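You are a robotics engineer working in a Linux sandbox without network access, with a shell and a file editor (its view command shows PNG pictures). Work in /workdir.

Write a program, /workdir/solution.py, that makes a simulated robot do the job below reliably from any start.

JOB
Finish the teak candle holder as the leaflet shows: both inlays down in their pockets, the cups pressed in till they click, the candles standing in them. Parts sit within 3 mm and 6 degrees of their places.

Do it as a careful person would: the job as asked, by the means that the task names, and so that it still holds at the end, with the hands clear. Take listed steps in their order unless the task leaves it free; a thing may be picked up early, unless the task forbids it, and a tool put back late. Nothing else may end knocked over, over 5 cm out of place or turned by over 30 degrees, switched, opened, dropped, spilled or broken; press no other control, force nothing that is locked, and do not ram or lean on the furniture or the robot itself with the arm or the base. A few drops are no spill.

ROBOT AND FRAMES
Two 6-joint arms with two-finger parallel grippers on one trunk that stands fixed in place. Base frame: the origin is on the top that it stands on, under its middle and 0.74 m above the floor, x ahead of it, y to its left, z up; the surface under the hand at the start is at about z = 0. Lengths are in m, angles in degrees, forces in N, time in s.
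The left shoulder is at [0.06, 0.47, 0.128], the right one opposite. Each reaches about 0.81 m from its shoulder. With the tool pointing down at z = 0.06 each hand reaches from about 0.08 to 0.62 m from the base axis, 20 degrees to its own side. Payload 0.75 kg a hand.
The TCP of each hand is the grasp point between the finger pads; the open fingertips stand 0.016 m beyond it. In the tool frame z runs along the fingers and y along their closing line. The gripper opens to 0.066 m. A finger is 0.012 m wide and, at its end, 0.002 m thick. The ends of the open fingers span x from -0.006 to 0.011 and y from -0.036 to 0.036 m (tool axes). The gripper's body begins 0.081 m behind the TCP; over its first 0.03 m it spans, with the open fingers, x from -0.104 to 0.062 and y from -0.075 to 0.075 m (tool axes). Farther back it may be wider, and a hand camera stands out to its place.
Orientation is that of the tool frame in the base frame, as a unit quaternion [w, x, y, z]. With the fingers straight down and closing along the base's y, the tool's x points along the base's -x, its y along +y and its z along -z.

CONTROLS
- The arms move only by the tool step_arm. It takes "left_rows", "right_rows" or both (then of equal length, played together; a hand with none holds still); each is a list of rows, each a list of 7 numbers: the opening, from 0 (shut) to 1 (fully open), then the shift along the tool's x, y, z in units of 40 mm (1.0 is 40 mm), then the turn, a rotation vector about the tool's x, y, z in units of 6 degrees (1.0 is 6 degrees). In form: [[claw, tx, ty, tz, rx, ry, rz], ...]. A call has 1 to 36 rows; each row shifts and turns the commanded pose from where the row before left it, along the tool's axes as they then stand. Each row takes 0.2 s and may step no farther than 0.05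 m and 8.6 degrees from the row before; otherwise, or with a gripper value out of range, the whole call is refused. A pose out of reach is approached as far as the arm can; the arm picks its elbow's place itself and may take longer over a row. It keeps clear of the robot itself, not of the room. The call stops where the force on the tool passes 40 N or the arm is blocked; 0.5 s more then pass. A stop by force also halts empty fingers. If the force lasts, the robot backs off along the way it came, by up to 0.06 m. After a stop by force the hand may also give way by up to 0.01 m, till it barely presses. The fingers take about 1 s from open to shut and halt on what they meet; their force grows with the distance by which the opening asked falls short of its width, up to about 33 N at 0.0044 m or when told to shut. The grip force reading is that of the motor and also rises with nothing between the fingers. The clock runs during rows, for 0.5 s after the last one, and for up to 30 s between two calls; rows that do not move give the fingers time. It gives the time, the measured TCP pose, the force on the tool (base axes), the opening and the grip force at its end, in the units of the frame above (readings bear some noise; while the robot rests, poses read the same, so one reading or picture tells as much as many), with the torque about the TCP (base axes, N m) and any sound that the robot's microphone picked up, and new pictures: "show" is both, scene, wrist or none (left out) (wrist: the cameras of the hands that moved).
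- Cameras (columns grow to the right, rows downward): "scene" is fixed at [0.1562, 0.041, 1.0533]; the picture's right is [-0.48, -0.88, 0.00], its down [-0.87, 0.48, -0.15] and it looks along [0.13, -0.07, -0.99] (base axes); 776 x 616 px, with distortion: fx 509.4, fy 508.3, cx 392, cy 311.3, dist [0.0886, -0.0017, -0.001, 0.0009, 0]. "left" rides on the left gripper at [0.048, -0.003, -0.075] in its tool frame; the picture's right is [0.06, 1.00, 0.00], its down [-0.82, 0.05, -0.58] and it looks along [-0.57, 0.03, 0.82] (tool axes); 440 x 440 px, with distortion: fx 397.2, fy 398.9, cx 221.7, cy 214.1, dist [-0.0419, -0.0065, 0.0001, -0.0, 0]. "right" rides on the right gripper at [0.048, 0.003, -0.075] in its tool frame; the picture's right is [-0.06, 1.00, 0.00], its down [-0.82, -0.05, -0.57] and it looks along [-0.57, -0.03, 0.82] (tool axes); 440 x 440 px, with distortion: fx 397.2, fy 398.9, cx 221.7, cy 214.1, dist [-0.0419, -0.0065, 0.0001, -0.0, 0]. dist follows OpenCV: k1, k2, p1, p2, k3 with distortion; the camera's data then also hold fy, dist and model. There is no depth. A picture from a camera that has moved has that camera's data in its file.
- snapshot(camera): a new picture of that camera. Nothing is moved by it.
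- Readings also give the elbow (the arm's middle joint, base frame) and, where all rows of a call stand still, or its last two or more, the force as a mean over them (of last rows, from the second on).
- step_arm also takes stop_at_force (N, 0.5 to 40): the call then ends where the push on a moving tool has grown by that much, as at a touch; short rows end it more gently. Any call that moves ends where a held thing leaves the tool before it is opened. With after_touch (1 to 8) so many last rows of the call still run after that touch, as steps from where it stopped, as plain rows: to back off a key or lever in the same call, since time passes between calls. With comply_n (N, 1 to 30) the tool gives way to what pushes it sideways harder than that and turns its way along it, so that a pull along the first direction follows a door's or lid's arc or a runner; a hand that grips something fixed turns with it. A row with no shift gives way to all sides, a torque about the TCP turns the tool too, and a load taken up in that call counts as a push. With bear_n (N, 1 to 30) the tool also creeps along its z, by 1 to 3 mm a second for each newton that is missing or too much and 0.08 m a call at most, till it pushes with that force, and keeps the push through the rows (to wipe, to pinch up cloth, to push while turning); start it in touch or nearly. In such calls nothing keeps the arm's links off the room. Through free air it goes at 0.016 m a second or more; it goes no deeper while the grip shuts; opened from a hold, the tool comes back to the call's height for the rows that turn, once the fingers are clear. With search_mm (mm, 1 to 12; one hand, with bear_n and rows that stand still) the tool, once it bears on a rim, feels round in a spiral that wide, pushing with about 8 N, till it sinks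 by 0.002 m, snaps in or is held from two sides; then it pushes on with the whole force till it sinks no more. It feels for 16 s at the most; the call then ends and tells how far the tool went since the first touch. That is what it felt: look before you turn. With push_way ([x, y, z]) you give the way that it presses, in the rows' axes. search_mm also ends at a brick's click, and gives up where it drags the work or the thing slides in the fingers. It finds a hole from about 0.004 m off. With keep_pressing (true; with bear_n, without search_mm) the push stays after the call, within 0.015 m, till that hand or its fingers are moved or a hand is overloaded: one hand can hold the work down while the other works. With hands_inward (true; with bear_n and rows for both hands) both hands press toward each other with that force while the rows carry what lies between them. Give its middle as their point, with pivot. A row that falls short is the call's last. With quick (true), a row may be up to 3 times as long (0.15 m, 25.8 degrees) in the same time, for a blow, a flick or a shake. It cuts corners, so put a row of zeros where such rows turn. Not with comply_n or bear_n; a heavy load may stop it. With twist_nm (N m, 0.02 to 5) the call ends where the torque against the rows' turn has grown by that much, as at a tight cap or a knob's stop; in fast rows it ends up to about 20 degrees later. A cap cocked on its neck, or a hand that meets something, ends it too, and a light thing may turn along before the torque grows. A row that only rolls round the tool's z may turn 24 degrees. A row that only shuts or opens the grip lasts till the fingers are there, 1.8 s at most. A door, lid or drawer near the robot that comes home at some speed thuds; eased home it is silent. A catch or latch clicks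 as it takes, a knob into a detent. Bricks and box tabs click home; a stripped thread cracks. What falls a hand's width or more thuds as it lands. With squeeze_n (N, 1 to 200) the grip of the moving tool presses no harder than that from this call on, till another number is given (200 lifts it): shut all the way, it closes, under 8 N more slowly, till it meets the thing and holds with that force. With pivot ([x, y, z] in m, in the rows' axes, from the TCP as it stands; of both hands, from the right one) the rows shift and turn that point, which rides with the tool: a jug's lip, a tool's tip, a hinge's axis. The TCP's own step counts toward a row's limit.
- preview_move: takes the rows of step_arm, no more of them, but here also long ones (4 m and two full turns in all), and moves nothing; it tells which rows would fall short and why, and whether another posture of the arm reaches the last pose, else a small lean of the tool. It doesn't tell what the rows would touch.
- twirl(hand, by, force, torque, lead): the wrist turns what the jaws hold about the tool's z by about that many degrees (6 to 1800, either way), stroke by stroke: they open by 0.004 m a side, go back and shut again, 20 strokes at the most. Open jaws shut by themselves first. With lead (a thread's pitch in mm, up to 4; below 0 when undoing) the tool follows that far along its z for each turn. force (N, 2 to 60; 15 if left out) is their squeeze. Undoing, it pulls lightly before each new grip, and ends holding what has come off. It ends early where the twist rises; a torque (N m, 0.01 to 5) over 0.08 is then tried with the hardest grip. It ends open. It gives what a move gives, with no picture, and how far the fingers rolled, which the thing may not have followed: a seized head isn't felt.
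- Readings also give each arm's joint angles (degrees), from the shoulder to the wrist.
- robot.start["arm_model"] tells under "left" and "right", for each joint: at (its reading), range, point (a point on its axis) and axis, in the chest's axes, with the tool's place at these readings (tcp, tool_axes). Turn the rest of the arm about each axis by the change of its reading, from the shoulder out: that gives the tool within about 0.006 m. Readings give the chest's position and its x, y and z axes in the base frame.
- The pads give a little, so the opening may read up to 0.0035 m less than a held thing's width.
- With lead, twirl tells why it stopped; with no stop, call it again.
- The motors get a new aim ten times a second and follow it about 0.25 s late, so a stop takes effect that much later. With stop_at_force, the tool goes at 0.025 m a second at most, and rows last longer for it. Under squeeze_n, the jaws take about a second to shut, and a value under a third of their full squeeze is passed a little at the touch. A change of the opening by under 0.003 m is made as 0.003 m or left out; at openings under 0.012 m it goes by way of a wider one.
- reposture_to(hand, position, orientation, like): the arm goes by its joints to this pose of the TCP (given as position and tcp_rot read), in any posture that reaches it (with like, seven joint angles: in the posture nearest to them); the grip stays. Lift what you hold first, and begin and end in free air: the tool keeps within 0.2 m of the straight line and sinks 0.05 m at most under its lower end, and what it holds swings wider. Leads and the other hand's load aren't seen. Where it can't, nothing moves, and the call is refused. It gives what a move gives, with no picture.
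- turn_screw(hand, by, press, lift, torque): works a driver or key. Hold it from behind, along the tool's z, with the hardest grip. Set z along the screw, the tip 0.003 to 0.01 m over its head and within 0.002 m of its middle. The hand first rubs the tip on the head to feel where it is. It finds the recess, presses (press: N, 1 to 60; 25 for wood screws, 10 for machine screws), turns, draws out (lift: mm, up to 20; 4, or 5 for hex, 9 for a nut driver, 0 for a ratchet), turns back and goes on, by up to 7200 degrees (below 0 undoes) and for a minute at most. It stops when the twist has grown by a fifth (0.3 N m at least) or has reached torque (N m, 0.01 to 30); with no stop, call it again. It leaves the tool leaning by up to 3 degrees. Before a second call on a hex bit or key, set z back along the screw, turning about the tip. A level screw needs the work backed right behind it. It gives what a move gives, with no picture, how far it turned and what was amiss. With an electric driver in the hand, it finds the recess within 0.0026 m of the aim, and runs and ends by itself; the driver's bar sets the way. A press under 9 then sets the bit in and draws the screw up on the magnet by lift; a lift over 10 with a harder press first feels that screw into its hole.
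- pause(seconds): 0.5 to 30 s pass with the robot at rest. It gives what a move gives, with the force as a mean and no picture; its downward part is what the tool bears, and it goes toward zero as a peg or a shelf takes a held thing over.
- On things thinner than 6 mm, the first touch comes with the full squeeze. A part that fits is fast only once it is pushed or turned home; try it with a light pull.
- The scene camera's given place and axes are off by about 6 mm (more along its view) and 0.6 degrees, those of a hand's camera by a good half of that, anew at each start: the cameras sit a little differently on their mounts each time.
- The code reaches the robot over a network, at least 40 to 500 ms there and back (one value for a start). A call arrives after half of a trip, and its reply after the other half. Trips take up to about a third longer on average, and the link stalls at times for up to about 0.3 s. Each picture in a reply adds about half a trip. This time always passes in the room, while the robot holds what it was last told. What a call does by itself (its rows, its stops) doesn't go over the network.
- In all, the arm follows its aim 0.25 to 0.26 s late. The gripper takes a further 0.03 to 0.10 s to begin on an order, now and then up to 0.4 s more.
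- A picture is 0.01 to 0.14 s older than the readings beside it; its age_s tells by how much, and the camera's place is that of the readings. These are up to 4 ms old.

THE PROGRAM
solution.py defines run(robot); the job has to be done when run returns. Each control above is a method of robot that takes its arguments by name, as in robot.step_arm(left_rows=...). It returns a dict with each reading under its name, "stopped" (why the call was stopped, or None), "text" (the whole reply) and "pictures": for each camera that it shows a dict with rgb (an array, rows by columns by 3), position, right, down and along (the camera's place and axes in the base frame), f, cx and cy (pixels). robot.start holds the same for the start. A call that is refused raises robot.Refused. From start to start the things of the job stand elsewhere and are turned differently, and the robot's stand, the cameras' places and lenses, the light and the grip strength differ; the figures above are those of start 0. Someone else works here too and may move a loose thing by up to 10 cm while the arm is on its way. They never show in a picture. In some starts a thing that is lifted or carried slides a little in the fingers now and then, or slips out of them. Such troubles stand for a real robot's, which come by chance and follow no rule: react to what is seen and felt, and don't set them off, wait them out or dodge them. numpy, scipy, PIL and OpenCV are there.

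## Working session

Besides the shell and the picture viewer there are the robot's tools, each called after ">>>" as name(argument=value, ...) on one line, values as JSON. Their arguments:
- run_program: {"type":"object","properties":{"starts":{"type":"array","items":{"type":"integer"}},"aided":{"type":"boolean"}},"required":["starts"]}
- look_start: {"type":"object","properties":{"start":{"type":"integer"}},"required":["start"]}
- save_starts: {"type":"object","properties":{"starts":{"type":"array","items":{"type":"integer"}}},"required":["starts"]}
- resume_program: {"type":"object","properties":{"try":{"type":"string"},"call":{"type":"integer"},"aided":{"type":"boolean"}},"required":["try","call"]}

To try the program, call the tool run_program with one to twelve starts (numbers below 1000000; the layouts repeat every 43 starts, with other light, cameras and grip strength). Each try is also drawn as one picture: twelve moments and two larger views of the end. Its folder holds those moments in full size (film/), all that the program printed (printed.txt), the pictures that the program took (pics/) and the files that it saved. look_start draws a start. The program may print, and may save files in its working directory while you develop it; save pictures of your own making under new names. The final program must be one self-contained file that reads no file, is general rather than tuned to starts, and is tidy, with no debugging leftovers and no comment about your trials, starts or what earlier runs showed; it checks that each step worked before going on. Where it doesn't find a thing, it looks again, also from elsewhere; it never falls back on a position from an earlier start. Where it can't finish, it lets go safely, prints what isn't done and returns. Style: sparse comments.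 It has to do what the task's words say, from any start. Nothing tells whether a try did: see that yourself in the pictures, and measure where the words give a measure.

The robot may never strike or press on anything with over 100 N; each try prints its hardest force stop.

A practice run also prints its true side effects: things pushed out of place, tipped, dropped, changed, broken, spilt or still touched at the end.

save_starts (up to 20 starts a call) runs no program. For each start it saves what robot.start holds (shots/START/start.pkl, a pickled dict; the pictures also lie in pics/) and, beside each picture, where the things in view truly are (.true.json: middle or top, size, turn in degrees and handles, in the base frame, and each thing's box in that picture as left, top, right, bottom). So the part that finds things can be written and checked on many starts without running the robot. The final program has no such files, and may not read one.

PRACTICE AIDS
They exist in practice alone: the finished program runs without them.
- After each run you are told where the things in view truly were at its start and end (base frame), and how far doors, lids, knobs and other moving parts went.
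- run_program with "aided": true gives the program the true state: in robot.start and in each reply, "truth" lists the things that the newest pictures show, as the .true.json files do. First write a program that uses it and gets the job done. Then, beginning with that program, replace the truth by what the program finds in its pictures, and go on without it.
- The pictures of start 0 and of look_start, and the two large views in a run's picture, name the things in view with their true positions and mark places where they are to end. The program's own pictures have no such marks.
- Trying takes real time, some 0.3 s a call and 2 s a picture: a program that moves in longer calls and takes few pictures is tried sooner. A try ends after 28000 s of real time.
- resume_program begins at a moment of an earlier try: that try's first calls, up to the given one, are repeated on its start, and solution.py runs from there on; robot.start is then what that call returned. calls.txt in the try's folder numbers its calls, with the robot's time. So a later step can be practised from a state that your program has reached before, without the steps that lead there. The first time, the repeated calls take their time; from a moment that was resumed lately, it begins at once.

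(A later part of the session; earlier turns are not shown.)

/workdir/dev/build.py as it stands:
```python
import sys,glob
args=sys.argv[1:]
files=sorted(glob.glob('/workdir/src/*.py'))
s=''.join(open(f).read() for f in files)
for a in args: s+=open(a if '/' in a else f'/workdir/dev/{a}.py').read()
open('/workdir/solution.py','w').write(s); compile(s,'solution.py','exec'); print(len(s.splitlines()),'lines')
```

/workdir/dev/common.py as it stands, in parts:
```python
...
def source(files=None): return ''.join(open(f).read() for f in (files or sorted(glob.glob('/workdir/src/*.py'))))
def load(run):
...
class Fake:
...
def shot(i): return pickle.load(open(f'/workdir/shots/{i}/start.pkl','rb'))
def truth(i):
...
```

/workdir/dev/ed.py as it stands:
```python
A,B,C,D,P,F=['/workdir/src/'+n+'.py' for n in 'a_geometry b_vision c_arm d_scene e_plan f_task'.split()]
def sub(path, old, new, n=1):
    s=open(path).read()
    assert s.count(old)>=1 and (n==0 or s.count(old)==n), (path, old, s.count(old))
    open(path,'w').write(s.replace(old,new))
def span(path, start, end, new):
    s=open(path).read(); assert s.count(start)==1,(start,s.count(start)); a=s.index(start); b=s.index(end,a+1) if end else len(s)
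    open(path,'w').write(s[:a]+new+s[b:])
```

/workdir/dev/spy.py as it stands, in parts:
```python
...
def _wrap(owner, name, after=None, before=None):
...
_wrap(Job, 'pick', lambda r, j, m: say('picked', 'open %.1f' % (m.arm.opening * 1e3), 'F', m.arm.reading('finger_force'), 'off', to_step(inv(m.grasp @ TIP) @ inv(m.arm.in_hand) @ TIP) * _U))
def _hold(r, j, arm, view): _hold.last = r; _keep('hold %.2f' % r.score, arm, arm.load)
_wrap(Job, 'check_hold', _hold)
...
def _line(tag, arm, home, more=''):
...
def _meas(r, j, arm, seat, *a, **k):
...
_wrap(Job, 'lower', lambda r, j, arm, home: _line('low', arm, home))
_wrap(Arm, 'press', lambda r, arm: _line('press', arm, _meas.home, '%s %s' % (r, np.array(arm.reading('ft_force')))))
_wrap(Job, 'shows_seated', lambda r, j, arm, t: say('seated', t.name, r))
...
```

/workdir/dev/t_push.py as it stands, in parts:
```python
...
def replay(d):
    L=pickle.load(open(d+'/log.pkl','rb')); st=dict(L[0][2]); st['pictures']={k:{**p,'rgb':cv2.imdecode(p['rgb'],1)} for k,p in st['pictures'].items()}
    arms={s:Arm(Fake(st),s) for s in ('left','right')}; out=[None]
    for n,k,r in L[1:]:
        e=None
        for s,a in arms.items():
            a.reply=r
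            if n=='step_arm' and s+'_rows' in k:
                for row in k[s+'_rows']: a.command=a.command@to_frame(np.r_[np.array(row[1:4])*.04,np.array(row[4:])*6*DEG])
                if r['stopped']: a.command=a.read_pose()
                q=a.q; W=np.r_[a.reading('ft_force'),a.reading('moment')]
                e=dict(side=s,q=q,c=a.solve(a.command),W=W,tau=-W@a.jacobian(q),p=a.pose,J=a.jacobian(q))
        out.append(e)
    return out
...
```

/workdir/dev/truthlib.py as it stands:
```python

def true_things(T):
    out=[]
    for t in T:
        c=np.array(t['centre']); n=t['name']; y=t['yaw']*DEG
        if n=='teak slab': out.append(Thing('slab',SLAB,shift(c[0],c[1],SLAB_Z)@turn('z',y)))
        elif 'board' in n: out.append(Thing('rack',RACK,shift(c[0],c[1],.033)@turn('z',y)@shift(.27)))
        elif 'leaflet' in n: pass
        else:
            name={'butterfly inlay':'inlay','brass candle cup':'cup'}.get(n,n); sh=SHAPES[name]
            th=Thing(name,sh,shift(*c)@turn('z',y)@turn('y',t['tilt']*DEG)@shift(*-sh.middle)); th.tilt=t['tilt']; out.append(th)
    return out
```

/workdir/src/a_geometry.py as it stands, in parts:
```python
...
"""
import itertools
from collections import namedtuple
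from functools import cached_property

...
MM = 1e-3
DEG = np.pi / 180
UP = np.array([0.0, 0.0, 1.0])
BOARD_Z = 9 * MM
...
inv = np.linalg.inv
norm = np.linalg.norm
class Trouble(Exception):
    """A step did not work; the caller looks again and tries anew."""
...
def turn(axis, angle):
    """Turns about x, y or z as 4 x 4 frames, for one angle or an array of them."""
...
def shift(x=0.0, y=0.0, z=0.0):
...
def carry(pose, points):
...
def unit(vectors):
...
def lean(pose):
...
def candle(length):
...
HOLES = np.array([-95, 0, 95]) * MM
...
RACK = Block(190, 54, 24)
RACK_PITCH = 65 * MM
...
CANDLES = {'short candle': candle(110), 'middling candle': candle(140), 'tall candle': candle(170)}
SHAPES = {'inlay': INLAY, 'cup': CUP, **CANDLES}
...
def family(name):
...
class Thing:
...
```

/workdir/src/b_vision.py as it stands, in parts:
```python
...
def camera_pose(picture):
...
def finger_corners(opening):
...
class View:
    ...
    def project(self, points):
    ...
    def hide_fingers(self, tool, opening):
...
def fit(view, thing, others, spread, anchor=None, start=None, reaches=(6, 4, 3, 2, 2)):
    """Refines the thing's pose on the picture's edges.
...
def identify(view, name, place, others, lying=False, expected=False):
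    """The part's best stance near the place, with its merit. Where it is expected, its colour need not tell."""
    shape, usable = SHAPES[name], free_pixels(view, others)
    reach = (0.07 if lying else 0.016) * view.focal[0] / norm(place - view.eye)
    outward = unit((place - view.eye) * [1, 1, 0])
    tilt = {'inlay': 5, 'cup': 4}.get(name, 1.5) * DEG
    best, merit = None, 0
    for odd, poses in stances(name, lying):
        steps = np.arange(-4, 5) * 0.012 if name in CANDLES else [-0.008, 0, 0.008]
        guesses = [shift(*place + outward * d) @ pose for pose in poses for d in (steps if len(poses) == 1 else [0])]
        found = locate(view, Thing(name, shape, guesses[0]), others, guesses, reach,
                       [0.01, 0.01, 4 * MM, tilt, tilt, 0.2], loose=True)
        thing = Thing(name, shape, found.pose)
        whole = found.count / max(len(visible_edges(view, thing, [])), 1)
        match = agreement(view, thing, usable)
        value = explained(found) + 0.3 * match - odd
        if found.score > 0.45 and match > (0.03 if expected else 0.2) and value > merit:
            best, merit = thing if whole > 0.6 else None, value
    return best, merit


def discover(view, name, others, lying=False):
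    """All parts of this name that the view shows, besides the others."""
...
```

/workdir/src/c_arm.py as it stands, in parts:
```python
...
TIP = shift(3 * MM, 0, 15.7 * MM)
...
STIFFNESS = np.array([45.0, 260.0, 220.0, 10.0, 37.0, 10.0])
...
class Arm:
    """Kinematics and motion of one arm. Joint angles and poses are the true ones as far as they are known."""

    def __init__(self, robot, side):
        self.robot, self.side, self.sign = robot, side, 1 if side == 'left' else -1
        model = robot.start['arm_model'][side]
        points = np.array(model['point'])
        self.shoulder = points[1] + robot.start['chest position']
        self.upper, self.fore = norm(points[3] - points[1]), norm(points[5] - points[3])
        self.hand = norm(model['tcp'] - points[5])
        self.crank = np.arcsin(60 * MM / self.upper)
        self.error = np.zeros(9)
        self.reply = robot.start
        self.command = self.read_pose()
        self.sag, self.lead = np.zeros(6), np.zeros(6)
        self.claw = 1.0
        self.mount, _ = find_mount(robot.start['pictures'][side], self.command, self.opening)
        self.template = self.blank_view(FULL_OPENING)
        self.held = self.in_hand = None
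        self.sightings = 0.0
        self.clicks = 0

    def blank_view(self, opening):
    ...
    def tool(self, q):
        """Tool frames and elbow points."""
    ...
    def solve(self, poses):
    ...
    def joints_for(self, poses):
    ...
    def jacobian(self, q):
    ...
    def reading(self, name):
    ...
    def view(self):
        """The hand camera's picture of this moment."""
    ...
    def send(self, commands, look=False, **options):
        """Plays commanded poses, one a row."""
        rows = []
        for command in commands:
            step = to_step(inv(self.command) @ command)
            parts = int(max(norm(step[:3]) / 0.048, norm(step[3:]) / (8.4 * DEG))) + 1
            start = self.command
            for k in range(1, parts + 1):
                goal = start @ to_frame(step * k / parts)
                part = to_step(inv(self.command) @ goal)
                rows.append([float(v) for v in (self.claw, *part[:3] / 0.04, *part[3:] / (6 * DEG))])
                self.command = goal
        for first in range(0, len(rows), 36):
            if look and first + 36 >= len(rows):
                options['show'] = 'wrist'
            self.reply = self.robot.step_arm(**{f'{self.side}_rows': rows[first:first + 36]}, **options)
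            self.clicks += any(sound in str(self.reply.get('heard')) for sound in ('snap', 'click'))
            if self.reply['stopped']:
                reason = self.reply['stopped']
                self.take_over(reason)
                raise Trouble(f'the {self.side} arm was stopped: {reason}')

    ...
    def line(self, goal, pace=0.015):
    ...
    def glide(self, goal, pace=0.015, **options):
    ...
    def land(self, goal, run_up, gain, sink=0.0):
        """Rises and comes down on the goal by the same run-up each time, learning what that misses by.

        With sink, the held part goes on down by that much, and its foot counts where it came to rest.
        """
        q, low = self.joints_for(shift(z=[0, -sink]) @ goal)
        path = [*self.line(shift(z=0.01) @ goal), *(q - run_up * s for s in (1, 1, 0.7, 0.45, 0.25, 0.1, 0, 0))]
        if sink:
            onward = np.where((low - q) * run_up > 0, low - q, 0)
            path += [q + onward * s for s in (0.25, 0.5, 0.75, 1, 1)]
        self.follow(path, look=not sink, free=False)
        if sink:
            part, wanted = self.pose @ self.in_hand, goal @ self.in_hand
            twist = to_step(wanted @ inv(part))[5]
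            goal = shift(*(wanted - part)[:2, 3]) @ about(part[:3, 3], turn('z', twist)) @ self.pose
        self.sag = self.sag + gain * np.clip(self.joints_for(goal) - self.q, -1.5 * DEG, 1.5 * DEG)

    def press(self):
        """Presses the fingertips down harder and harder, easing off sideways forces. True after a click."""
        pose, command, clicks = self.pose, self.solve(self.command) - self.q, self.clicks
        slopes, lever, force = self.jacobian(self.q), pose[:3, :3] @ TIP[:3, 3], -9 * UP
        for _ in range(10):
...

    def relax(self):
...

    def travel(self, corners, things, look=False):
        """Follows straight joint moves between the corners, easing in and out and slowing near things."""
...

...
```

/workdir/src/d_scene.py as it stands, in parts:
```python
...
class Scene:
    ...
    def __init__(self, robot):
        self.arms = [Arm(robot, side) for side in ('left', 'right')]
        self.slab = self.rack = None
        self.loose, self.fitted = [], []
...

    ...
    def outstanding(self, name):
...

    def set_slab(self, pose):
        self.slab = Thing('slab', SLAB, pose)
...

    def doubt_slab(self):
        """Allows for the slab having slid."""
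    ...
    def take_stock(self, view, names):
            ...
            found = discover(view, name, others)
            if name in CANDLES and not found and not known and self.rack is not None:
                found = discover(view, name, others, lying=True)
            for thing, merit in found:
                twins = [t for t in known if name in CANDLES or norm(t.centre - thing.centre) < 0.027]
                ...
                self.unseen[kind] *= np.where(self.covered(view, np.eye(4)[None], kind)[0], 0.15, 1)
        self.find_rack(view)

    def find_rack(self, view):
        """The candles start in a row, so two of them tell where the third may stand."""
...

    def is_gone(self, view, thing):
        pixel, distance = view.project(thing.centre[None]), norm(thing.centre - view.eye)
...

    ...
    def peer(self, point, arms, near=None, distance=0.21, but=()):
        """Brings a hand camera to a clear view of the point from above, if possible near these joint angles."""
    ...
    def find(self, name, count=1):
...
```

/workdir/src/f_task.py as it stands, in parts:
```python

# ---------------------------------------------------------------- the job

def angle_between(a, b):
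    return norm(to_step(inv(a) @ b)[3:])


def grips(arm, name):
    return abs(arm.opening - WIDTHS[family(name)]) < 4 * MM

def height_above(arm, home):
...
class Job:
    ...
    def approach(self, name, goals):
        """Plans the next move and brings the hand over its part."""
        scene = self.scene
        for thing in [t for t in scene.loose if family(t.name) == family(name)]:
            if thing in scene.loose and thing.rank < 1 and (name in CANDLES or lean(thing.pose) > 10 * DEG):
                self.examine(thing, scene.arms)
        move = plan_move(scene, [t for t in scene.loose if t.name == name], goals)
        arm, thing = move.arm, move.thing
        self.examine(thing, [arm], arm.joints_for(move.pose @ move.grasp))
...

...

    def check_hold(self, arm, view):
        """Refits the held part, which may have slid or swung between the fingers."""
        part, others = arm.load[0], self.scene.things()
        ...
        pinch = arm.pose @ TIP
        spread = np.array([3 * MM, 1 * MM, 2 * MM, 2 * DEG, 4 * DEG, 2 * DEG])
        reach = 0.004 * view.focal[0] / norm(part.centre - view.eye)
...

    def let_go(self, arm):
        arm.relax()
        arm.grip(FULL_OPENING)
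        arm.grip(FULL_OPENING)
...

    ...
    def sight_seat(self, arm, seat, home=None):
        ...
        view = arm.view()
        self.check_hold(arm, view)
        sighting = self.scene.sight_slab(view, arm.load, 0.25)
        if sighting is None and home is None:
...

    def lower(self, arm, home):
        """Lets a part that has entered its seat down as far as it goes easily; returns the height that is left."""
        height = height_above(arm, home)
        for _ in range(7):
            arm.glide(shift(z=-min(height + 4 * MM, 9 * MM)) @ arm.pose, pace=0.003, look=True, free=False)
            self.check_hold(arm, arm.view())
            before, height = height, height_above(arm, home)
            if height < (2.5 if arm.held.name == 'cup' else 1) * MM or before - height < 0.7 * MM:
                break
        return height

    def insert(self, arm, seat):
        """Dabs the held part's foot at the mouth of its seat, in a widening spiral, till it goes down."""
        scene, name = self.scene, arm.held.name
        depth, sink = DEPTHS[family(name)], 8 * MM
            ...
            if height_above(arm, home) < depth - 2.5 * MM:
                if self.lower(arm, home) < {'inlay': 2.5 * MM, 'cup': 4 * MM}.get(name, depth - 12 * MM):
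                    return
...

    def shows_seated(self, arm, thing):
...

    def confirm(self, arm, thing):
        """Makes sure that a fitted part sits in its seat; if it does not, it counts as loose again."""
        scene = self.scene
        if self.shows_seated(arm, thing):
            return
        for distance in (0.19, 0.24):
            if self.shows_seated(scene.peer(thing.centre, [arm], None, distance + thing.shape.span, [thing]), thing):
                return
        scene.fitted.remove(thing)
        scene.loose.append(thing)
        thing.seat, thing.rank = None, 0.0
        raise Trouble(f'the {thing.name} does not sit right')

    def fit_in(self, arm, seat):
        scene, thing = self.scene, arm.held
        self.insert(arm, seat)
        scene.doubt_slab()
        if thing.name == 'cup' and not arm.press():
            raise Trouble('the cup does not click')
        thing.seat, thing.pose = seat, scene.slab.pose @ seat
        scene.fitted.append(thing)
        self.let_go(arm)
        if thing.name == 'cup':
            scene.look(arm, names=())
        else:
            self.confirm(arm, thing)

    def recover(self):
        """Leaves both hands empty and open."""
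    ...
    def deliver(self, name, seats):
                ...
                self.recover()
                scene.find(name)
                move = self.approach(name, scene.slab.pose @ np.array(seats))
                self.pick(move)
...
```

```bash
cd /workdir; python3 dev/notes.py 020_start52 193 194 196 198 200 208 w=3 tag=hold
```

```text
(no output)
```

View /workdir/pics/z.png

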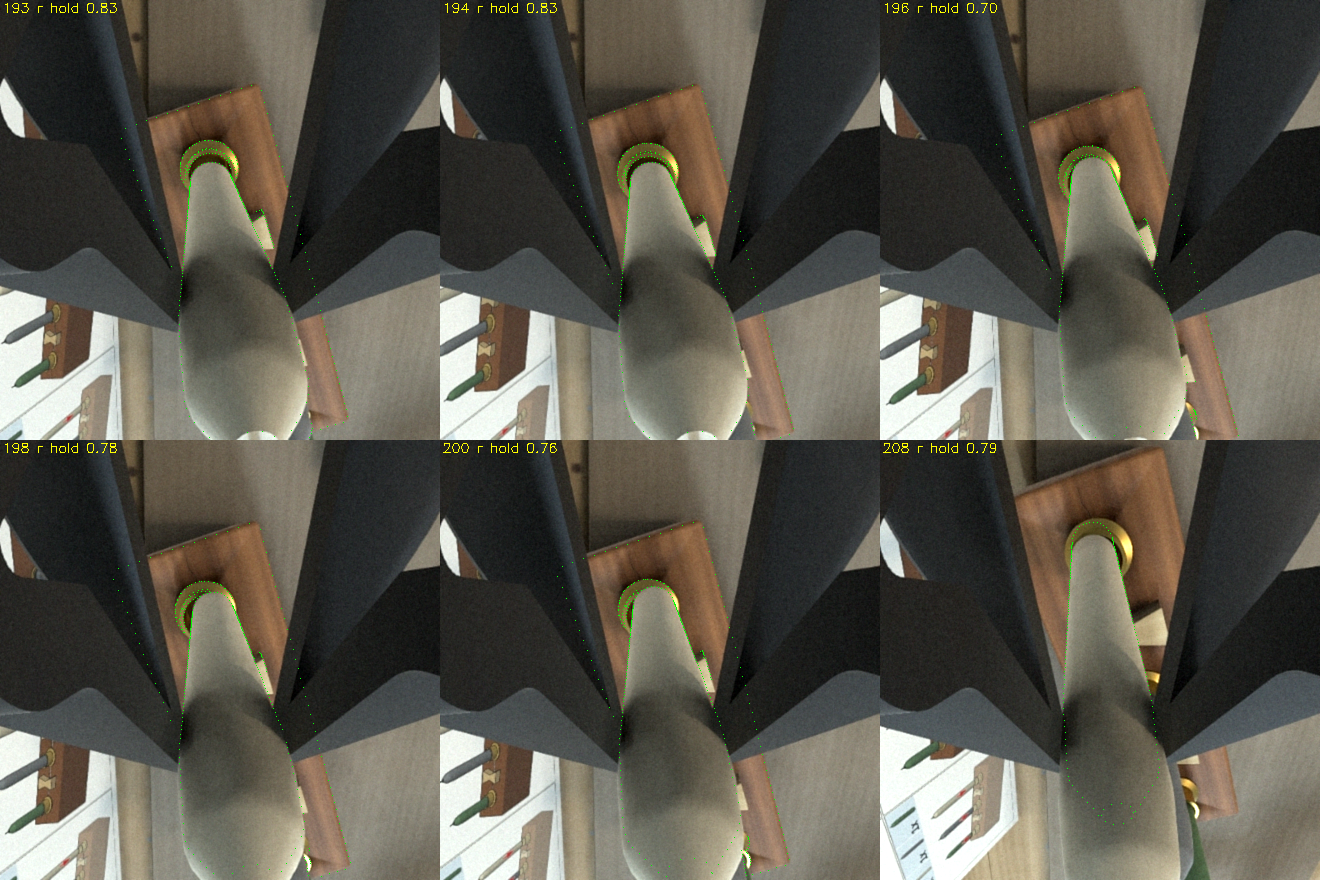

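```bash
cd /workdir; cat dev/common.py; cat > dev/t_hold.py <<'E'
import sys; sys.path.insert(0,'/workdir/dev')
from common import *
exec(source())
np.set_printoptions(precision=1,suppress=True,linewidth=200)
for run in sorted(glob.glob('/workdir/runs/'+sys.argv[1]+'*')):
    L=pickle.load(open(run+'/log.pkl','rb')); N=pickle.load(open(run+'/note.pkl','rb')); last=-9; print(run[-11:])
    for call,tag,side,pose,mount,opening,things in N:
        if not tag.startswith('hold') or things[0][0] not in CANDLES: continue
        if len(things)<2 and call-last<8: continue
        last=call
        p=dict(L[call][2]['pictures'][side]); p['rgb']=cv2.imdecode(p['rgb'],cv2.IMREAD_COLOR)
        v=View(p,pose@mount); v.hide_fingers(pose,opening)
        name,q=things[0]; part=Thing(name,SHAPES[name],q); pinch=pose@TIP
        spread=np.array([3*MM,1*MM,2*MM,2*DEG,4*DEG,2*DEG])
        f=fit(v,part,[],spread,pinch); ax=pinch[:3,:3].T@q[:3,2]
        h=lambda P: carry(inv(P),pinch[:3,3])[2]*1e3
        slant=np.degrees(np.arccos(unit(v.eye-q[:3,3])@q[:3,2]))
        print(' ',call,name[:4],'tilt %.0f slant %.0f'%(np.degrees(np.arccos(-pose[2,2])),slant),'grip %.1f -> %.1f'%(h(q),h(f.pose)),'sig %.2f'%(1e3*np.sqrt(ax@f.covariance[:3,:3]@ax)),'sc %.2f'%f.score)
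E
python3 dev/t_hold.py 020_start5 | head -70
```

```text
import sys,glob,pickle,json,os
import numpy as np, cv2
np.set_printoptions(precision=2,suppress=True,linewidth=200)
def source(files=None): return ''.join(open(f).read() for f in (files or sorted(glob.glob('/workdir/src/*.py'))))
def load(run):
    if not os.path.isdir(str(run)): run=sorted(glob.glob(f'/workdir/runs/{run}*'))[0]
    L=pickle.load(open(run+'/log.pkl','rb'))
    for n,k,r in L:
        for p in r['pictures'].values(): p['rgb']=cv2.imdecode(p['rgb'],cv2.IMREAD_COLOR)
    return L
class Fake:
    class Refused(Exception): pass
    def __init__(s,start): s.start=start
def shot(i): return pickle.load(open(f'/workdir/shots/{i}/start.pkl','rb'))
def truth(i):
    T={}
    for j in (i,i+43):
      if j==i or len(T)<11 and j<60:
        for c in ('scene','left','right'):
            for t in json.load(open(f'/workdir/shots/{j}/pics/000_{c}.true.json'))['things']:
                if not any(k[0]==t['name'] and np.abs(np.subtract(k[1],t['centre'])).max()<.004 for k in T): T[(t['name'],tuple(t['centre']))]=t
    return list(T.values())
020_start50
  143 shor tilt 0 slant 15 grip 66.4 -> 66.5 sig 0.38 sc 0.86
  144 shor tilt 1 slant 15 grip 66.2 -> 66.2 sig 0.34 sc 0.87
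  145 shor tilt 0 slant 15 grip 66.3 -> 66.3 sig 0.34 sc 0.89
  161 shor tilt 45 slant 10 grip 63.5 -> 63.5 sig 0.30 sc 0.83
  163 shor tilt 45 slant 10 grip 63.7 -> 63.7 sig 0.30 sc 0.82
  164 shor tilt 44 slant 10 grip 63.7 -> 63.7 sig 0.32 sc 0.74
  182 midd tilt 52 slant 13 grip 93.7 -> 93.7 sig 0.25 sc 0.81
  183 midd tilt 53 slant 12 grip 91.0 -> 91.0 sig 0.25 sc 0.82
  184 midd tilt 51 slant 12 grip 90.8 -> 90.8 sig 0.26 sc 0.82
  200 tall tilt 0 slant 12 grip 106.4 -> 106.4 sig 0.18 sc 0.86
  201 tall tilt 0 slant 12 grip 106.4 -> 106.4 sig 0.17 sc 0.90
  202 tall tilt 0 slant 12 grip 106.4 -> 106.4 sig 0.17 sc 0.92
020_start52
  135 shor tilt 7 slant 9 grip 64.3 -> 64.2 sig 0.34 sc 0.86
  137 shor tilt 8 slant 9 grip 63.7 -> 63.7 sig 0.33 sc 0.85
  138 shor tilt 8 slant 9 grip 63.8 -> 63.8 sig 0.33 sc 0.81
  155 shor tilt 46 slant 12 grip 65.2 -> 65.1 sig 0.31 sc 0.77
  156 shor tilt 45 slant 12 grip 64.8 -> 64.8 sig 0.31 sc 0.78
  157 shor tilt 45 slant 12 grip 64.6 -> 64.6 sig 0.29 sc 0.78
  172 midd tilt 45 slant 11 grip 77.1 -> 76.3 sig 1.06 sc 0.79
  173 midd tilt 45 slant 11 grip 74.3 -> 73.8 sig 0.99 sc 0.85
  174 midd tilt 45 slant 11 grip 74.6 -> 74.7 sig 0.94 sc 0.84
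  192 tall tilt 53 slant 11 grip 124.6 -> 124.7 sig 0.26 sc 0.85
  193 tall tilt 53 slant 11 grip 124.8 -> 124.8 sig 0.26 sc 0.83
  194 tall tilt 52 slant 11 grip 124.8 -> 124.8 sig 0.27 sc 0.83
  196 tall tilt 52 slant 11 grip 126.0 -> 125.5 sig 0.24 sc 0.75
  198 tall tilt 54 slant 12 grip 127.2 -> 126.9 sig 0.27 sc 0.79
  200 tall tilt 55 slant 12 grip 128.9 -> 128.7 sig 0.32 sc 0.76
  208 tall tilt 64 slant 16 grip 147.9 -> 148.1 sig 0.37 sc 0.74
  229 tall tilt 16 slant 22 grip 108.5 -> 108.4 sig 1.13 sc 0.77
  230 tall tilt 75 slant 23 grip 106.7 -> 106.6 sig 1.19 sc 0.78
  231 tall tilt 75 slant 23 grip 106.3 -> 106.4 sig 1.21 sc 0.79
020_start53
  159 shor tilt 45 slant 7 grip 66.8 -> 66.6 sig 0.93 sc 0.40
  161 shor tilt 15 slant 11 grip 64.4 -> 64.3 sig 0.31 sc 0.80
  162 shor tilt 47 slant 11 grip 64.2 -> 64.2 sig 0.32 sc 0.81
  180 shor tilt 45 slant 11 grip 66.3 -> 66.3 sig 0.30 sc 0.82
  182 shor tilt 45 slant 11 grip 66.5 -> 66.5 sig 0.33 sc 0.79
  183 shor tilt 45 slant 11 grip 66.1 -> 66.1 sig 0.33 sc 0.80
  201 midd tilt 53 slant 13 grip 95.4 -> 95.4 sig 0.26 sc 0.81
  202 midd tilt 52 slant 13 grip 94.4 -> 94.4 sig 0.27 sc 0.81
  203 midd tilt 52 slant 13 grip 94.4 -> 94.4 sig 0.26 sc 0.80
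  220 tall tilt 15 slant 22 grip 108.5 -> 108.7 sig 1.10 sc 0.90
  222 tall tilt 75 slant 22 grip 108.0 -> 108.1 sig 1.01 sc 0.90
  223 tall tilt 75 slant 22 grip 107.9 -> 107.9 sig 1.03 sc 0.89
  225 tall tilt 75 slant 22 grip 107.9 -> 107.9 sig 1.01 sc 0.89
```

```bash
cd /workdir; cat > /tmp/e.py <<'E'
import sys; sys.path.insert(0,'/workdir/dev')
from ed import *
sub(A,"import itertools\n","import itertools\nimport re\n")
# arm: sounds, learn, press
sub(C,"def __init__(self, robot, side):\n        self.robot, self.side, self.sign = robot, side, 1 if side == 'left' else -1\n",
"def __init__(self, robot, side, latches):\n        self.robot, self.side, self.sign = robot, side, 1 if side == 'left' else -1\n        self.latches = latches\n")
sub(C,"        self.clicks = 0\n","")
sub(C,"""            self.clicks += any(sound in str(self.reply.get('heard')) for sound in ('snap', 'click'))
""","""            for sound in re.findall('snap|click|pop', str(self.reply.get('heard'))):
                self.latches.append((self.pose[:3, 3], sound != 'pop'))
""")
sub(C,"""        self.sag = self.sag + gain * np.clip(self.joints_for(goal) - self.q, -1.5 * DEG, 1.5 * DEG)
""","""        self.learn(goal, gain)

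    def learn(self, goal, gain):
        self.sag = self.sag + gain * np.clip(self.joints_for(goal) - self.q, -1.5 * DEG, 1.5 * DEG)
""")
span(C,"    def press(self):","    def travel(",'''    def press(self, done):
        """Presses the fingertips down harder and harder, easing off sideways forces, and then lets up."""
        pose, offset = self.pose, self.solve(self.command) - self.q
        slopes, lever = self.jacobian(self.q), pose[:3, :3] @ TIP[:3, 3]

        def push(force):
            sunk = self.joints_for(shift(z=self.pose[2, 3] - pose[2, 3]) @ pose)
            bend = np.r_[force, np.cross(lever, force)] @ slopes / STIFFNESS
            self.send([self.tool(sunk + offset + bend)[0]] * 2)
            return np.array(self.reading('ft_force'))

        force = -9 * UP
        for _ in range(10):
            felt = push(force)
            if done() or felt[2] > 33:
                break
            force = force + 0.35 * felt * [1, 1, 0] - np.clip(35 - norm(felt), 0, 4.5) * UP
        push(0 * UP)

''')
# scene
sub(D,"        self.arms = [Arm(robot, side) for side in ('left', 'right')]\n","        self.latches = []\n        self.arms = [Arm(robot, side, self.latches) for side in ('left', 'right')]\n")
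sub(D,"    def set_slab(self, pose):",'''    def latched(self, seat):
        """Whether the last sound from this hole was its cup clicking in, rather than popping out."""
        for place, click in reversed(self.latches):
            if HOLES[np.abs(HOLES - carry(inv(self.slab.pose), place)[0]).argmin()] == seat[0, 3]:
                return click
        return False

    def set_slab(self, pose):''')
sub(D,"""            if name in CANDLES and not found and not known and self.rack is not None:
                found = discover(view, name, others, lying=True)
""","""            if name in CANDLES and not found and not known:
                found = self.look_in_rack(view, name) or self.rack and discover(view, name, others, lying=True) or []
""")
span(D,"    def find_rack(self, view):","    def is_gone(",'''    def standing_candles(self):
        return [t for t in self.loose if t.name in CANDLES and t.pose[2, 3] < 0.04 and lean(t.pose) < 10 * DEG]

    def look_in_rack(self, view, name):
        """The candles start in a row, so two of them tell where the third may stand."""
        feet = [t.pose[:3, 3] * [1, 1, 0] for t in self.standing_candles()]
        if self.rack is not None:
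            places = carry(self.rack.pose, np.outer([-1, 0, 1], [RACK_PITCH, 0, 0])) * [1, 1, 0]
        elif len(feet) == 2:
            step = RACK_PITCH * unit(feet[1] - feet[0])
            places = [feet[0] - step, feet[0] + step, feet[1] + step][norm(feet[1] - feet[0]) > 0.1:][:3]
        else:
            return []
        found = [identify(view, name, place, self.things(), expected=True) for place in places
                 if all(norm(place - foot) > 0.03 for foot in feet)]
        return sorted((f for f in found if f[0] and f[1] > 0.3), key=lambda f: -f[1])[:1]

    def find_rack(self):
        candles = self.standing_candles()
        if len(candles) == 3:
            feet = np.array([t.pose[:2, 3] for t in candles])
            spans = norm(feet - np.median(feet, axis=0), axis=1)
            along = np.linalg.svd(feet - feet.mean(0))[2][0]
            if spans.max() < 1.5 * RACK_PITCH:
                pose = shift(*feet.mean(0), BOARD_Z + 2 * RACK.half[2]) @ turn('z', np.arctan2(along[1], along[0]))
                self.rack = Thing('rack', RACK, pose)
            elif self.rack is None:
                self.loose.remove(candles[spans.argmax()])

''')
sub(D,"""            places = [feet[0] - step, feet[0] + step, feet[1] + step][norm(feet[1] - feet[0]) > 0.1:][:3]
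""","""            apart = norm(feet[1] - feet[0]) > 1.5 * RACK_PITCH
            places = [feet[0] + step] if apart else [feet[0] - step, feet[1] + step]
""")
sub(D,"        self.find_rack(view)\n","        self.find_rack()\n")
sub(B,"reach = (0.07 if lying else 0.016) * view.focal[0]","reach = (0.07 if lying else 0.03 if expected else 0.016) * view.focal[0]")
# task
sub(F,"""        scene = self.scene
        for thing in [t for t in scene.loose if family(t.name) == family(name)]:
""","""        scene = self.scene
        for sought in CANDLES if name in CANDLES else [name]:
            if scene.outstanding(sought):
                scene.find(sought)
        for thing in [t for t in scene.loose if family(t.name) == family(name)]:
""")
sub(F,"                scene.find(name)\n","")
sub(F,'''    def check_hold(self, arm, view):
        """Refits the held part, which may have slid or swung between the fingers."""''','''    def check_hold(self, arm, view, slid=True):
        """Refits the held part, which may have swung or slid between the fingers."""''')
sub(F,"spread = np.array([3 * MM, 1 * MM, 2 * MM, 2 * DEG, 4 * DEG, 2 * DEG])","spread = np.r_[np.array([3, 1, 2] if slid else [0.05, 0.5, 0.05]) * MM, np.array([2, 4, 2]) * DEG]")
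sub(F,"        arm.relax()\n","")
sub(F,"""        self.check_hold(arm, view)
        sighting =""","""        self.check_hold(arm, view, slid=arm.held.name not in CANDLES)
        sighting =""")
span(F,"    def lower(self, arm, home):","    def insert(",'''    def lower(self, arm, home):
        """Lets a part that has entered its seat down, upright, as far as it goes easily; returns the height left."""
        enough = RESTING[family(arm.held.name)]
        x, y, height = (inv(home) @ arm.pose @ arm.in_hand)[:3, 3]
        seated = home @ shift(x, y) @ inv(arm.in_hand)
        for _ in range(6):
            arm.glide(shift(z=max(height - 9 * MM, enough - 4 * MM)) @ seated, pace=0.003, free=False)
            before, height = height, height_above(arm, home)
            if height < enough or before - height < 0.7 * MM:
                break
            arm.learn(shift(z=height) @ seated, 0.5)
        return height

''')
sub(F,"""# ---------------------------------------------------------------- the job

""","""# ---------------------------------------------------------------- the job

# Heights over the seat at which a part needs no more lowering, and from which it is sure to go home.
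RESTING = {'inlay': 1 * MM, 'cup': 2.5 * MM, 'candle': 5.5 * MM}
ENTERED = {'inlay': 2.5 * MM, 'cup': 4 * MM, 'candle': 18 * MM}


""")
sub(F,"if self.lower(arm, home) < {'inlay': 2.5 * MM, 'cup': 4 * MM}.get(name, depth - 12 * MM):","if self.lower(arm, home) < ENTERED[family(name)]:")
span(F,"    def confirm(self, arm, thing):","    def recover(",'''    def confirm(self, arm, thing):
        """Makes sure that a fitted part sits in its seat; if it does not, it counts as loose again."""
        scene = self.scene
        seated = self.shows_seated(arm, thing) or thing.name == 'cup' or any(
            self.shows_seated(scene.peer(thing.centre, [arm], None, distance + thing.shape.span, [thing]), thing)
            for distance in (0.19, 0.24))
        if not seated or thing.name != 'inlay' and not scene.latched(thing.seat):
            scene.fitted.remove(thing)
            scene.loose.append(thing)
            thing.seat, thing.rank = thing.seat if seated else None, 0.0
            raise Trouble(f'the {thing.name} does not sit right')

    def fit_in(self, arm, seat):
        """Inserts the held part. A cup that has come unclicked is pressed home again through its candle."""
        scene, thing = self.scene, arm.held
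        self.insert(arm, seat)
        scene.doubt_slab()
        if thing.name != 'inlay' and not scene.latched(seat):
            arm.press(lambda: scene.latched(seat))
            if not scene.latched(seat):
                raise Trouble('the cup does not click')
        thing.seat, thing.pose = seat, scene.slab.pose @ seat
        scene.fitted.append(thing)
        self.let_go(arm)
        self.confirm(arm, thing)

''')
sub('/workdir/dev/spy.py',"_wrap(Arm, 'press', lambda r, arm: _line('press', arm, _meas.home, '%s %s' % (r, np.array(arm.reading('ft_force')))))","_wrap(Arm, 'press', lambda r, arm, done: _line('press', arm, _meas.home, '%s %s' % (done(), np.array(arm.reading('ft_force')))))")
sub('/workdir/dev/spy.py',"def _hold(r, j, arm, view):","def _hold(r, j, arm, view, slid=1):")
sub('/workdir/dev/t_push.py',"Arm(Fake(st),s)","Arm(Fake(st),s,[])")
E
python3 /tmp/e.py && python3 dev/build.py spy shim; cat dev/t_plan.py
```

```text
1845 lines
import sys; sys.path.insert(0,'dev')
from common import *
exec(source()); exec(open('dev/truthlib.py').read())
import time
from multiprocessing import Pool
cv2.setNumThreads(1)
def job(i):
    sc=Scene(Fake(shot(i))); T=true_things(truth(i)); out='%2d '%i; t0=time.time()
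    sl=[t for t in T if t.name=='slab']
    if not sl: return out+'no truth'
    p=sl[0].pose; sc.set_slab(p if p[1,0]<0 else p@turn('z',np.pi)); sc.rack=([t for t in T if t.name=='rack']+[None])[0]; sc.loose=[t for t in T if t.name in SHAPES]
    for t in sc.loose: t.pose=canonical(t)
    jobs=[('inlay',[shift(x,0,-POCKET_DEPTH) for x in POCKETS]),('cup',[shift(x,0,-SPIGOT) for x in HOLES])]
    c=[(n,[shift(x,0,CUP_FLOOR-SPIGOT)]) for n,x in zip(CANDLES,HOLES)]; c.sort(key=lambda e:-norm((sc.slab.pose@e[1][0])[:3,3]-sc.arms[1].shoulder))
    for name,seats in jobs+c:
        out+='| '
        for _ in range(8):
            th=[t for t in sc.loose if t.name==name]
            if not seats: break
            if not th: out+='?'; break
            try: m=plan_move(sc,th,sc.slab.pose@np.array(seats))
            except Trouble as e: out+='XXX'; break
            tilt=np.degrees(np.arctan2((inv(m.grasp))[0,2],-inv(m.grasp)[2,2]))*-1
            out+='%s%+d%s%.1f '%(m.arm.side[0].upper(),round(tilt),':' if m.final is not None else '>',m.cost)
            m.thing.pose=m.goal
            if m.final is not None: sc.loose.remove(m.thing); sc.fitted.append(m.thing); seats.pop(m.final)
    return out+' %.0fs'%(time.time()-t0)
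if __name__=='__main__':
    with Pool(2) as p: print('\n'.join(p.map(job,[int(a) for a in sys.argv[1:]] or range(43),1)))
```

```bash
cd /workdir; cat > /tmp/e.py <<'E'
import sys; sys.path.insert(0,'/workdir/dev')
from ed import *
sub(F,"""            arm.press(lambda: scene.latched(seat))
""","""            with suppress(Trouble):
                arm.press(lambda: scene.latched(seat))
""")
sub(A,"from functools import","from contextlib import suppress\nfrom functools import")
E
python3 /tmp/e.py; python3 dev/build.py spy shim; python3 dev/t_plan.py 3 22 40 34 7; python3 - <<'E'
import sys; sys.path.insert(0,'dev')
from common import *
for i in (3,22,40,34):
    print(i,[(t['name'].split()[0][:5],t['centre'],t['yaw'],t.get('tilt')) for t in truth(i) if t['name'].split()[-1] in('slab','inlay','board','leaflet') or i==34 and 'candle' in t['name'].split()[-1]])
E
```

```text
1847 lines
 3 | L+20:0.8 XXX| R+10:0.2 L+10:0.1 L+35:3.1 | R-7:2.1 | R+0:0.4 | R+0:0.8  11s
22 | L+0:0.2 XXX| L+0:0.1 L+0:0.1 L+15:0.4 | R-60:2.7 | R-52:2.5 | R+7:0.5  6s
40 | L+5:0.3 XXX| L+0:0.1 L+15:0.3 R+25:1.1 | R+0>6.5 L+15:1.6 | R+7:0.8 | R+0:0.1  7s
34 | L+25:1.5 L+0>2.3 R+0:0.1 | R+0:0.1 L+15:0.3 R+15:0.5 | XXX| R+0:0.0 | R-7:1.3  6s
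 7 | R+25:1.0 L+55>3.3 R+0:0.1 | L+15:1.5 L+20:1.6 L+20:1.7 | R+0>7.2 R-52:2.6 | R-52:2.5 | R+0:0.4  9s
3 [('teak', [0.392, -0.084, 0.054], -37.0, 0), ('butte', [0.411, 0.146, 0.021], 14.0, 0), ('butte', [0.166, 0.252, 0.012], 118.0, 90), ('candl', [0.37, -0.041, 0.017], -90.0, 0), ('candl', [0.662, -0.015, 0.133], -90.0, 0)]
22 [('teak', [0.311, 0.029, 0.054], 167.0, 0), ('butte', [0.336, -0.085, 0.021], 153.0, 0), ('butte', [0.229, 0.33, 0.021], 109.0, 0), ('candl', [0.358, -0.012, 0.017], -90.0, 0), ('candl', [0.664, 0.031, 0.133], -91.0, 0)]
40 [('teak', [0.343, -0.034, 0.054], -92.0, 0), ('butte', [0.44, -0.016, 0.021], -36.0, 0), ('butte', [0.254, 0.28, 0.021], 66.0, 0), ('candl', [0.363, -0.034, 0.017], -92.0, 0), ('candl', [0.667, -0.005, 0.133], -89.0, 0)]
34 [('teak', [0.273, -0.177, 0.054], 95.0, 0), ('butte', [0.394, 0.396, 0.021], 175.0, 0), ('butte', [0.208, 0.333, 0.021], -143.0, 0), ('short', [0.368, -0.267, 0.064], -89.0, 0), ('middl', [0.369, -0.332, 0.079], -89.0, 0), ('tall', [0.368, -0.202, 0.094], -89.0, 0), ('candl', [0.365, 0.003, 0.017], -89.0, 0), ('candl', [0.658, 0.097, 0.133], -90.0, 0)]
```

```bash
cd /workdir; python3 - <<'E'
import cv2,numpy as np
ims=[cv2.imread(f'shots/{i}/pics/000_scene.png') for i in (3,22,40,34)]
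ims=[cv2.resize(m,(700,556)) for m in ims]
cv2.imwrite('pics/z.png',np.vstack([np.hstack(ims[:2]),np.hstack(ims[2:])]))
E
```

```text
(no output)
```

View /workdir/pics/z.png

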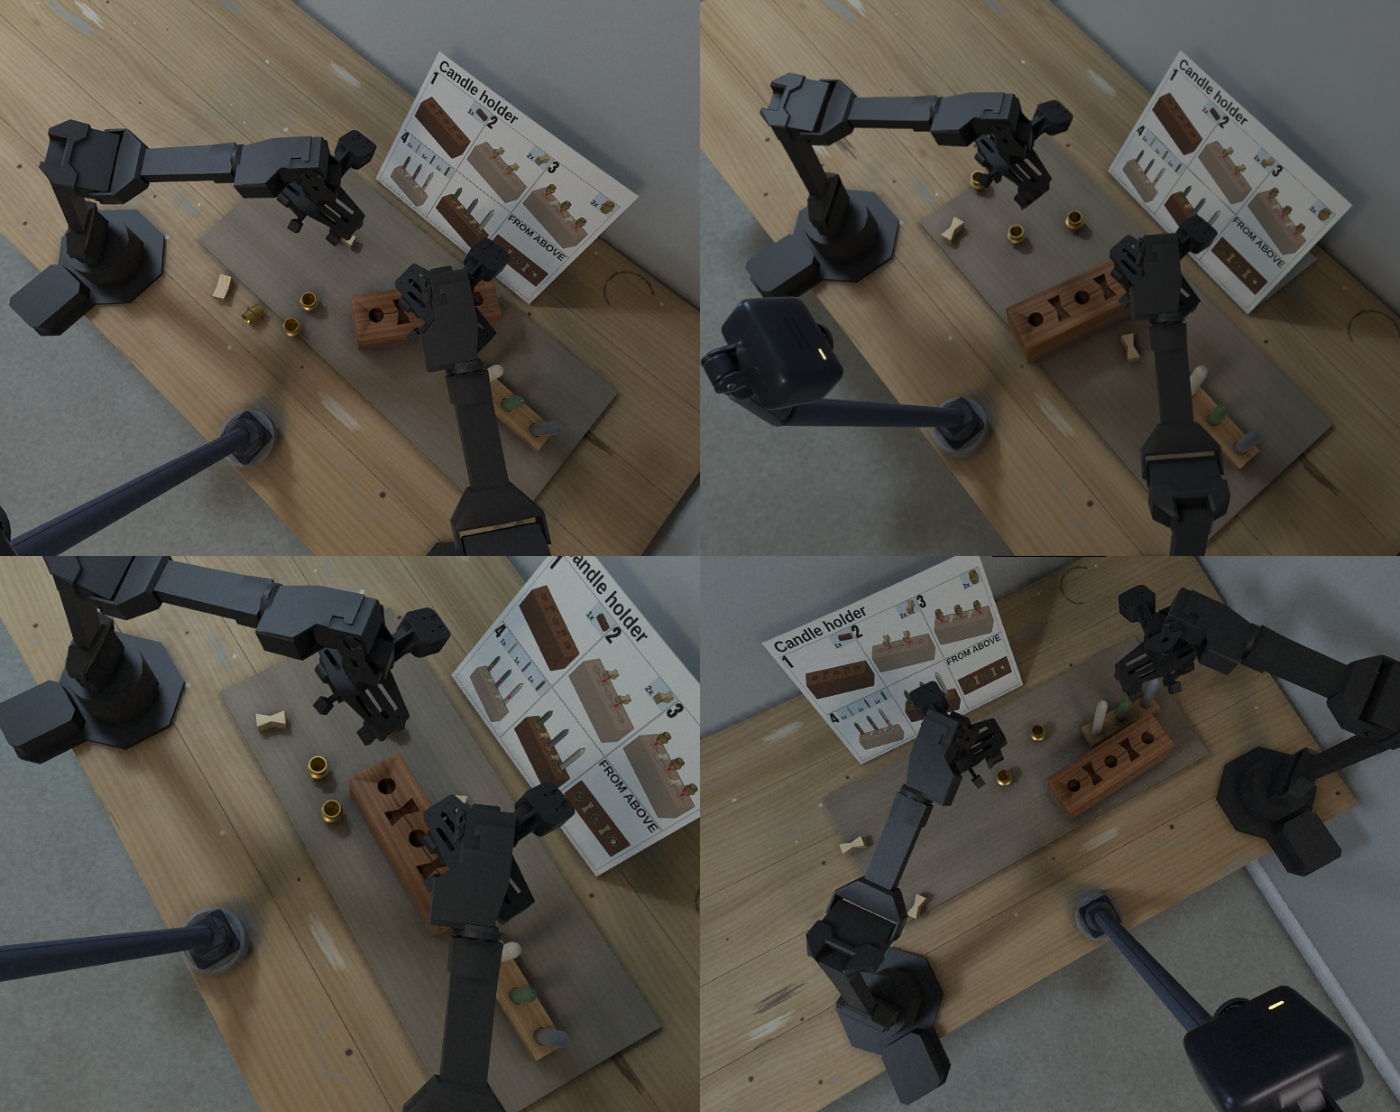

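```bash
cd /workdir; ls start0 start0/pics pics | head -40; python3 - <<'E'
import json
d=json.load(open('shots/3/pics/000_scene.true.json')); print({k:(v if k!='things' else '') for k,v in d.items()}); print([t for t in d['things'] if 'tall' in t['name'] or 'slab' in t['name']])
import cv2,numpy as np
a=cv2.imread('start0/pics/000_scene.png'); print(a.shape)
b=cv2.imread('shots/22/pics/000_scene.png')[40:360,440:740]
cv2.imwrite('pics/z.png',np.hstack([a,cv2.resize(b,(578,616),interpolation=cv2.INTER_CUBIC)]))
E
```

```text
pics:
hands.png
leaf.png
m0.png
m1.png
m2.png
m3.png
sheet.png
y.png
z.png
z1.png

start0:
pics

start0/pics:
000_left.json
000_left.png
000_right.json
000_right.png
000_scene.json
000_scene.png
{'time_s': 0.0, 'things': ''}
[{'name': 'teak slab', 'centre': [0.392, -0.084, 0.054], 'size': [0.27, 0.09, 0.09], 'yaw': -37.0, 'tilt': 0, 'foot_top_z': [0.009, 0.099], 'box': [389, 310, 557, 389]}, {'name': 'tall candle', 'centre': [0.37, -0.246, 0.094], 'size': [0.022, 0.022, 0.17], 'yaw': -90.0, 'tilt': 0, 'foot_top_z': [0.009, 0.179], 'box': [539, 404, 558, 423]}]
(616, 776, 3)
```

View /workdir/pics/z.png

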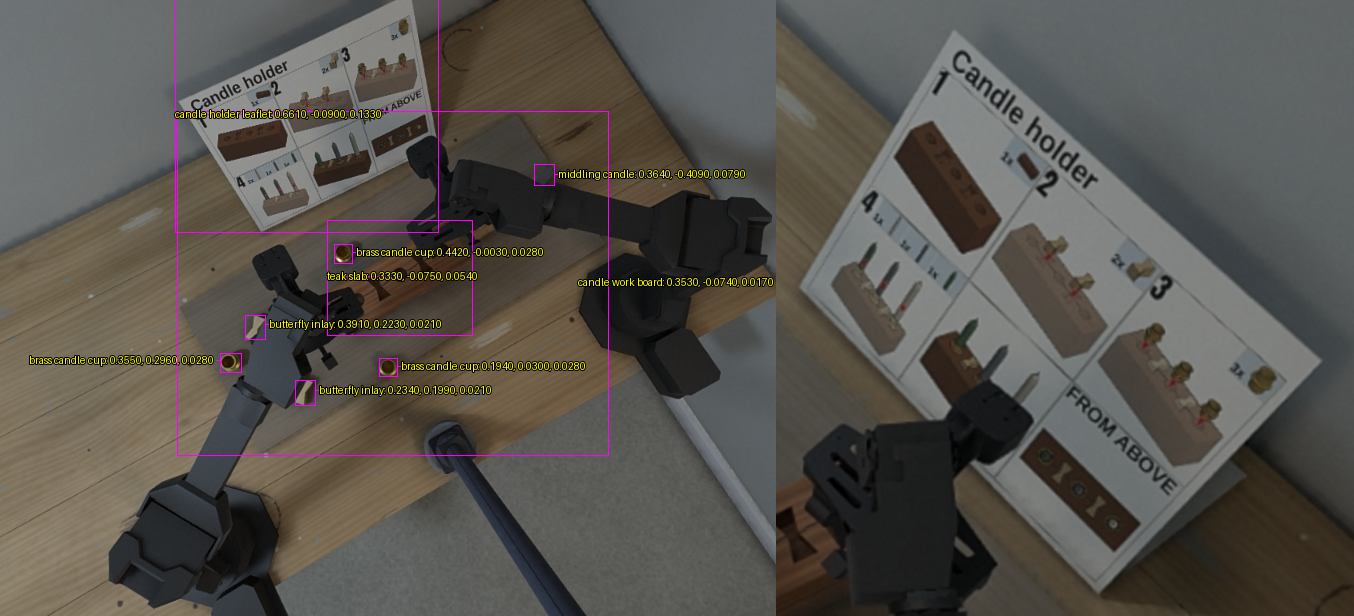

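```bash
cd /workdir; ls runs/020_start52/film | head -20; cat > /tmp/h.py <<'E'
import sys; sys.path.insert(0,'/workdir/dev')
from common import *
exec(source())
ims=[]
for i in (3,22,40,34):
    st=shot(i); p=st['pictures']['scene']; v=View(p,camera_pose(p)); a=Arm(Fake(st),'left',[]); T=a.pose
    c=v.project(carry(T,np.array([0,0,-.04]))); k=4; w=55
    u0,v0=int(c[0]-w),int(c[1]-w)
    im=cv2.resize(np.clip(p['rgb'][v0:v0+2*w,u0:u0+2*w,::-1].astype(float)*2.6,0,255).astype(np.uint8),None,fx=k,fy=k,interpolation=cv2.INTER_CUBIC)
    for cs in finger_corners(a.opening):
        px=(v.project(carry(T,cs))-[u0,v0]+.5)*k
        for x,y in ((0,1),(1,2),(1,3),(6,4),(0,5),(2,3),(3,4),(4,5)): cv2.line(im,tuple(px[x].astype(int)),tuple(px[y].astype(int)),(0,255,0),1)
    ims.append(im)
cv2.imwrite('/workdir/pics/z.png',np.vstack([np.hstack(ims[:2]),np.hstack(ims[2:])]))
E
python3 /tmp/h.py
```

```text
00_0s.png
01_26s.png
02_54s.png
03_98s.png
04_129s.png
05_165s.png
06_210s.png
07_260s.png
08_324s.png
09_459s.png
10_576s.png
11_689s.png
```

View /workdir/pics/z.png

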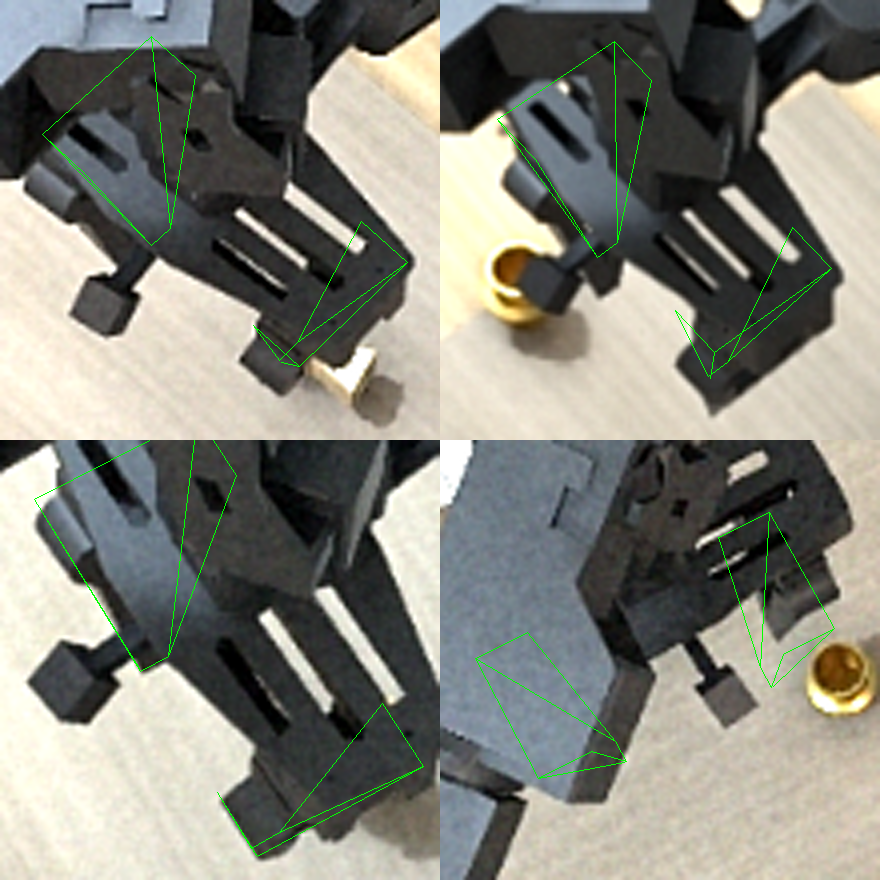

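```bash
cd /workdir; python3 - <<'E'
import cv2,numpy as np,glob
ims=[]
for f in sorted(glob.glob('runs/020_start52/film/*'))[9:]+sorted(glob.glob('runs/020_start53/film/*'))[9:]:
    m=cv2.imread(f); ims.append(cv2.resize(np.clip(m*2.2,0,255).astype(np.uint8),(450,357),interpolation=cv2.INTER_AREA))
print(m.shape)
cv2.imwrite('pics/z.png',np.vstack([np.hstack(ims[:3]),np.hstack(ims[3:])]))
E
```

```text
(400, 640, 3)
```

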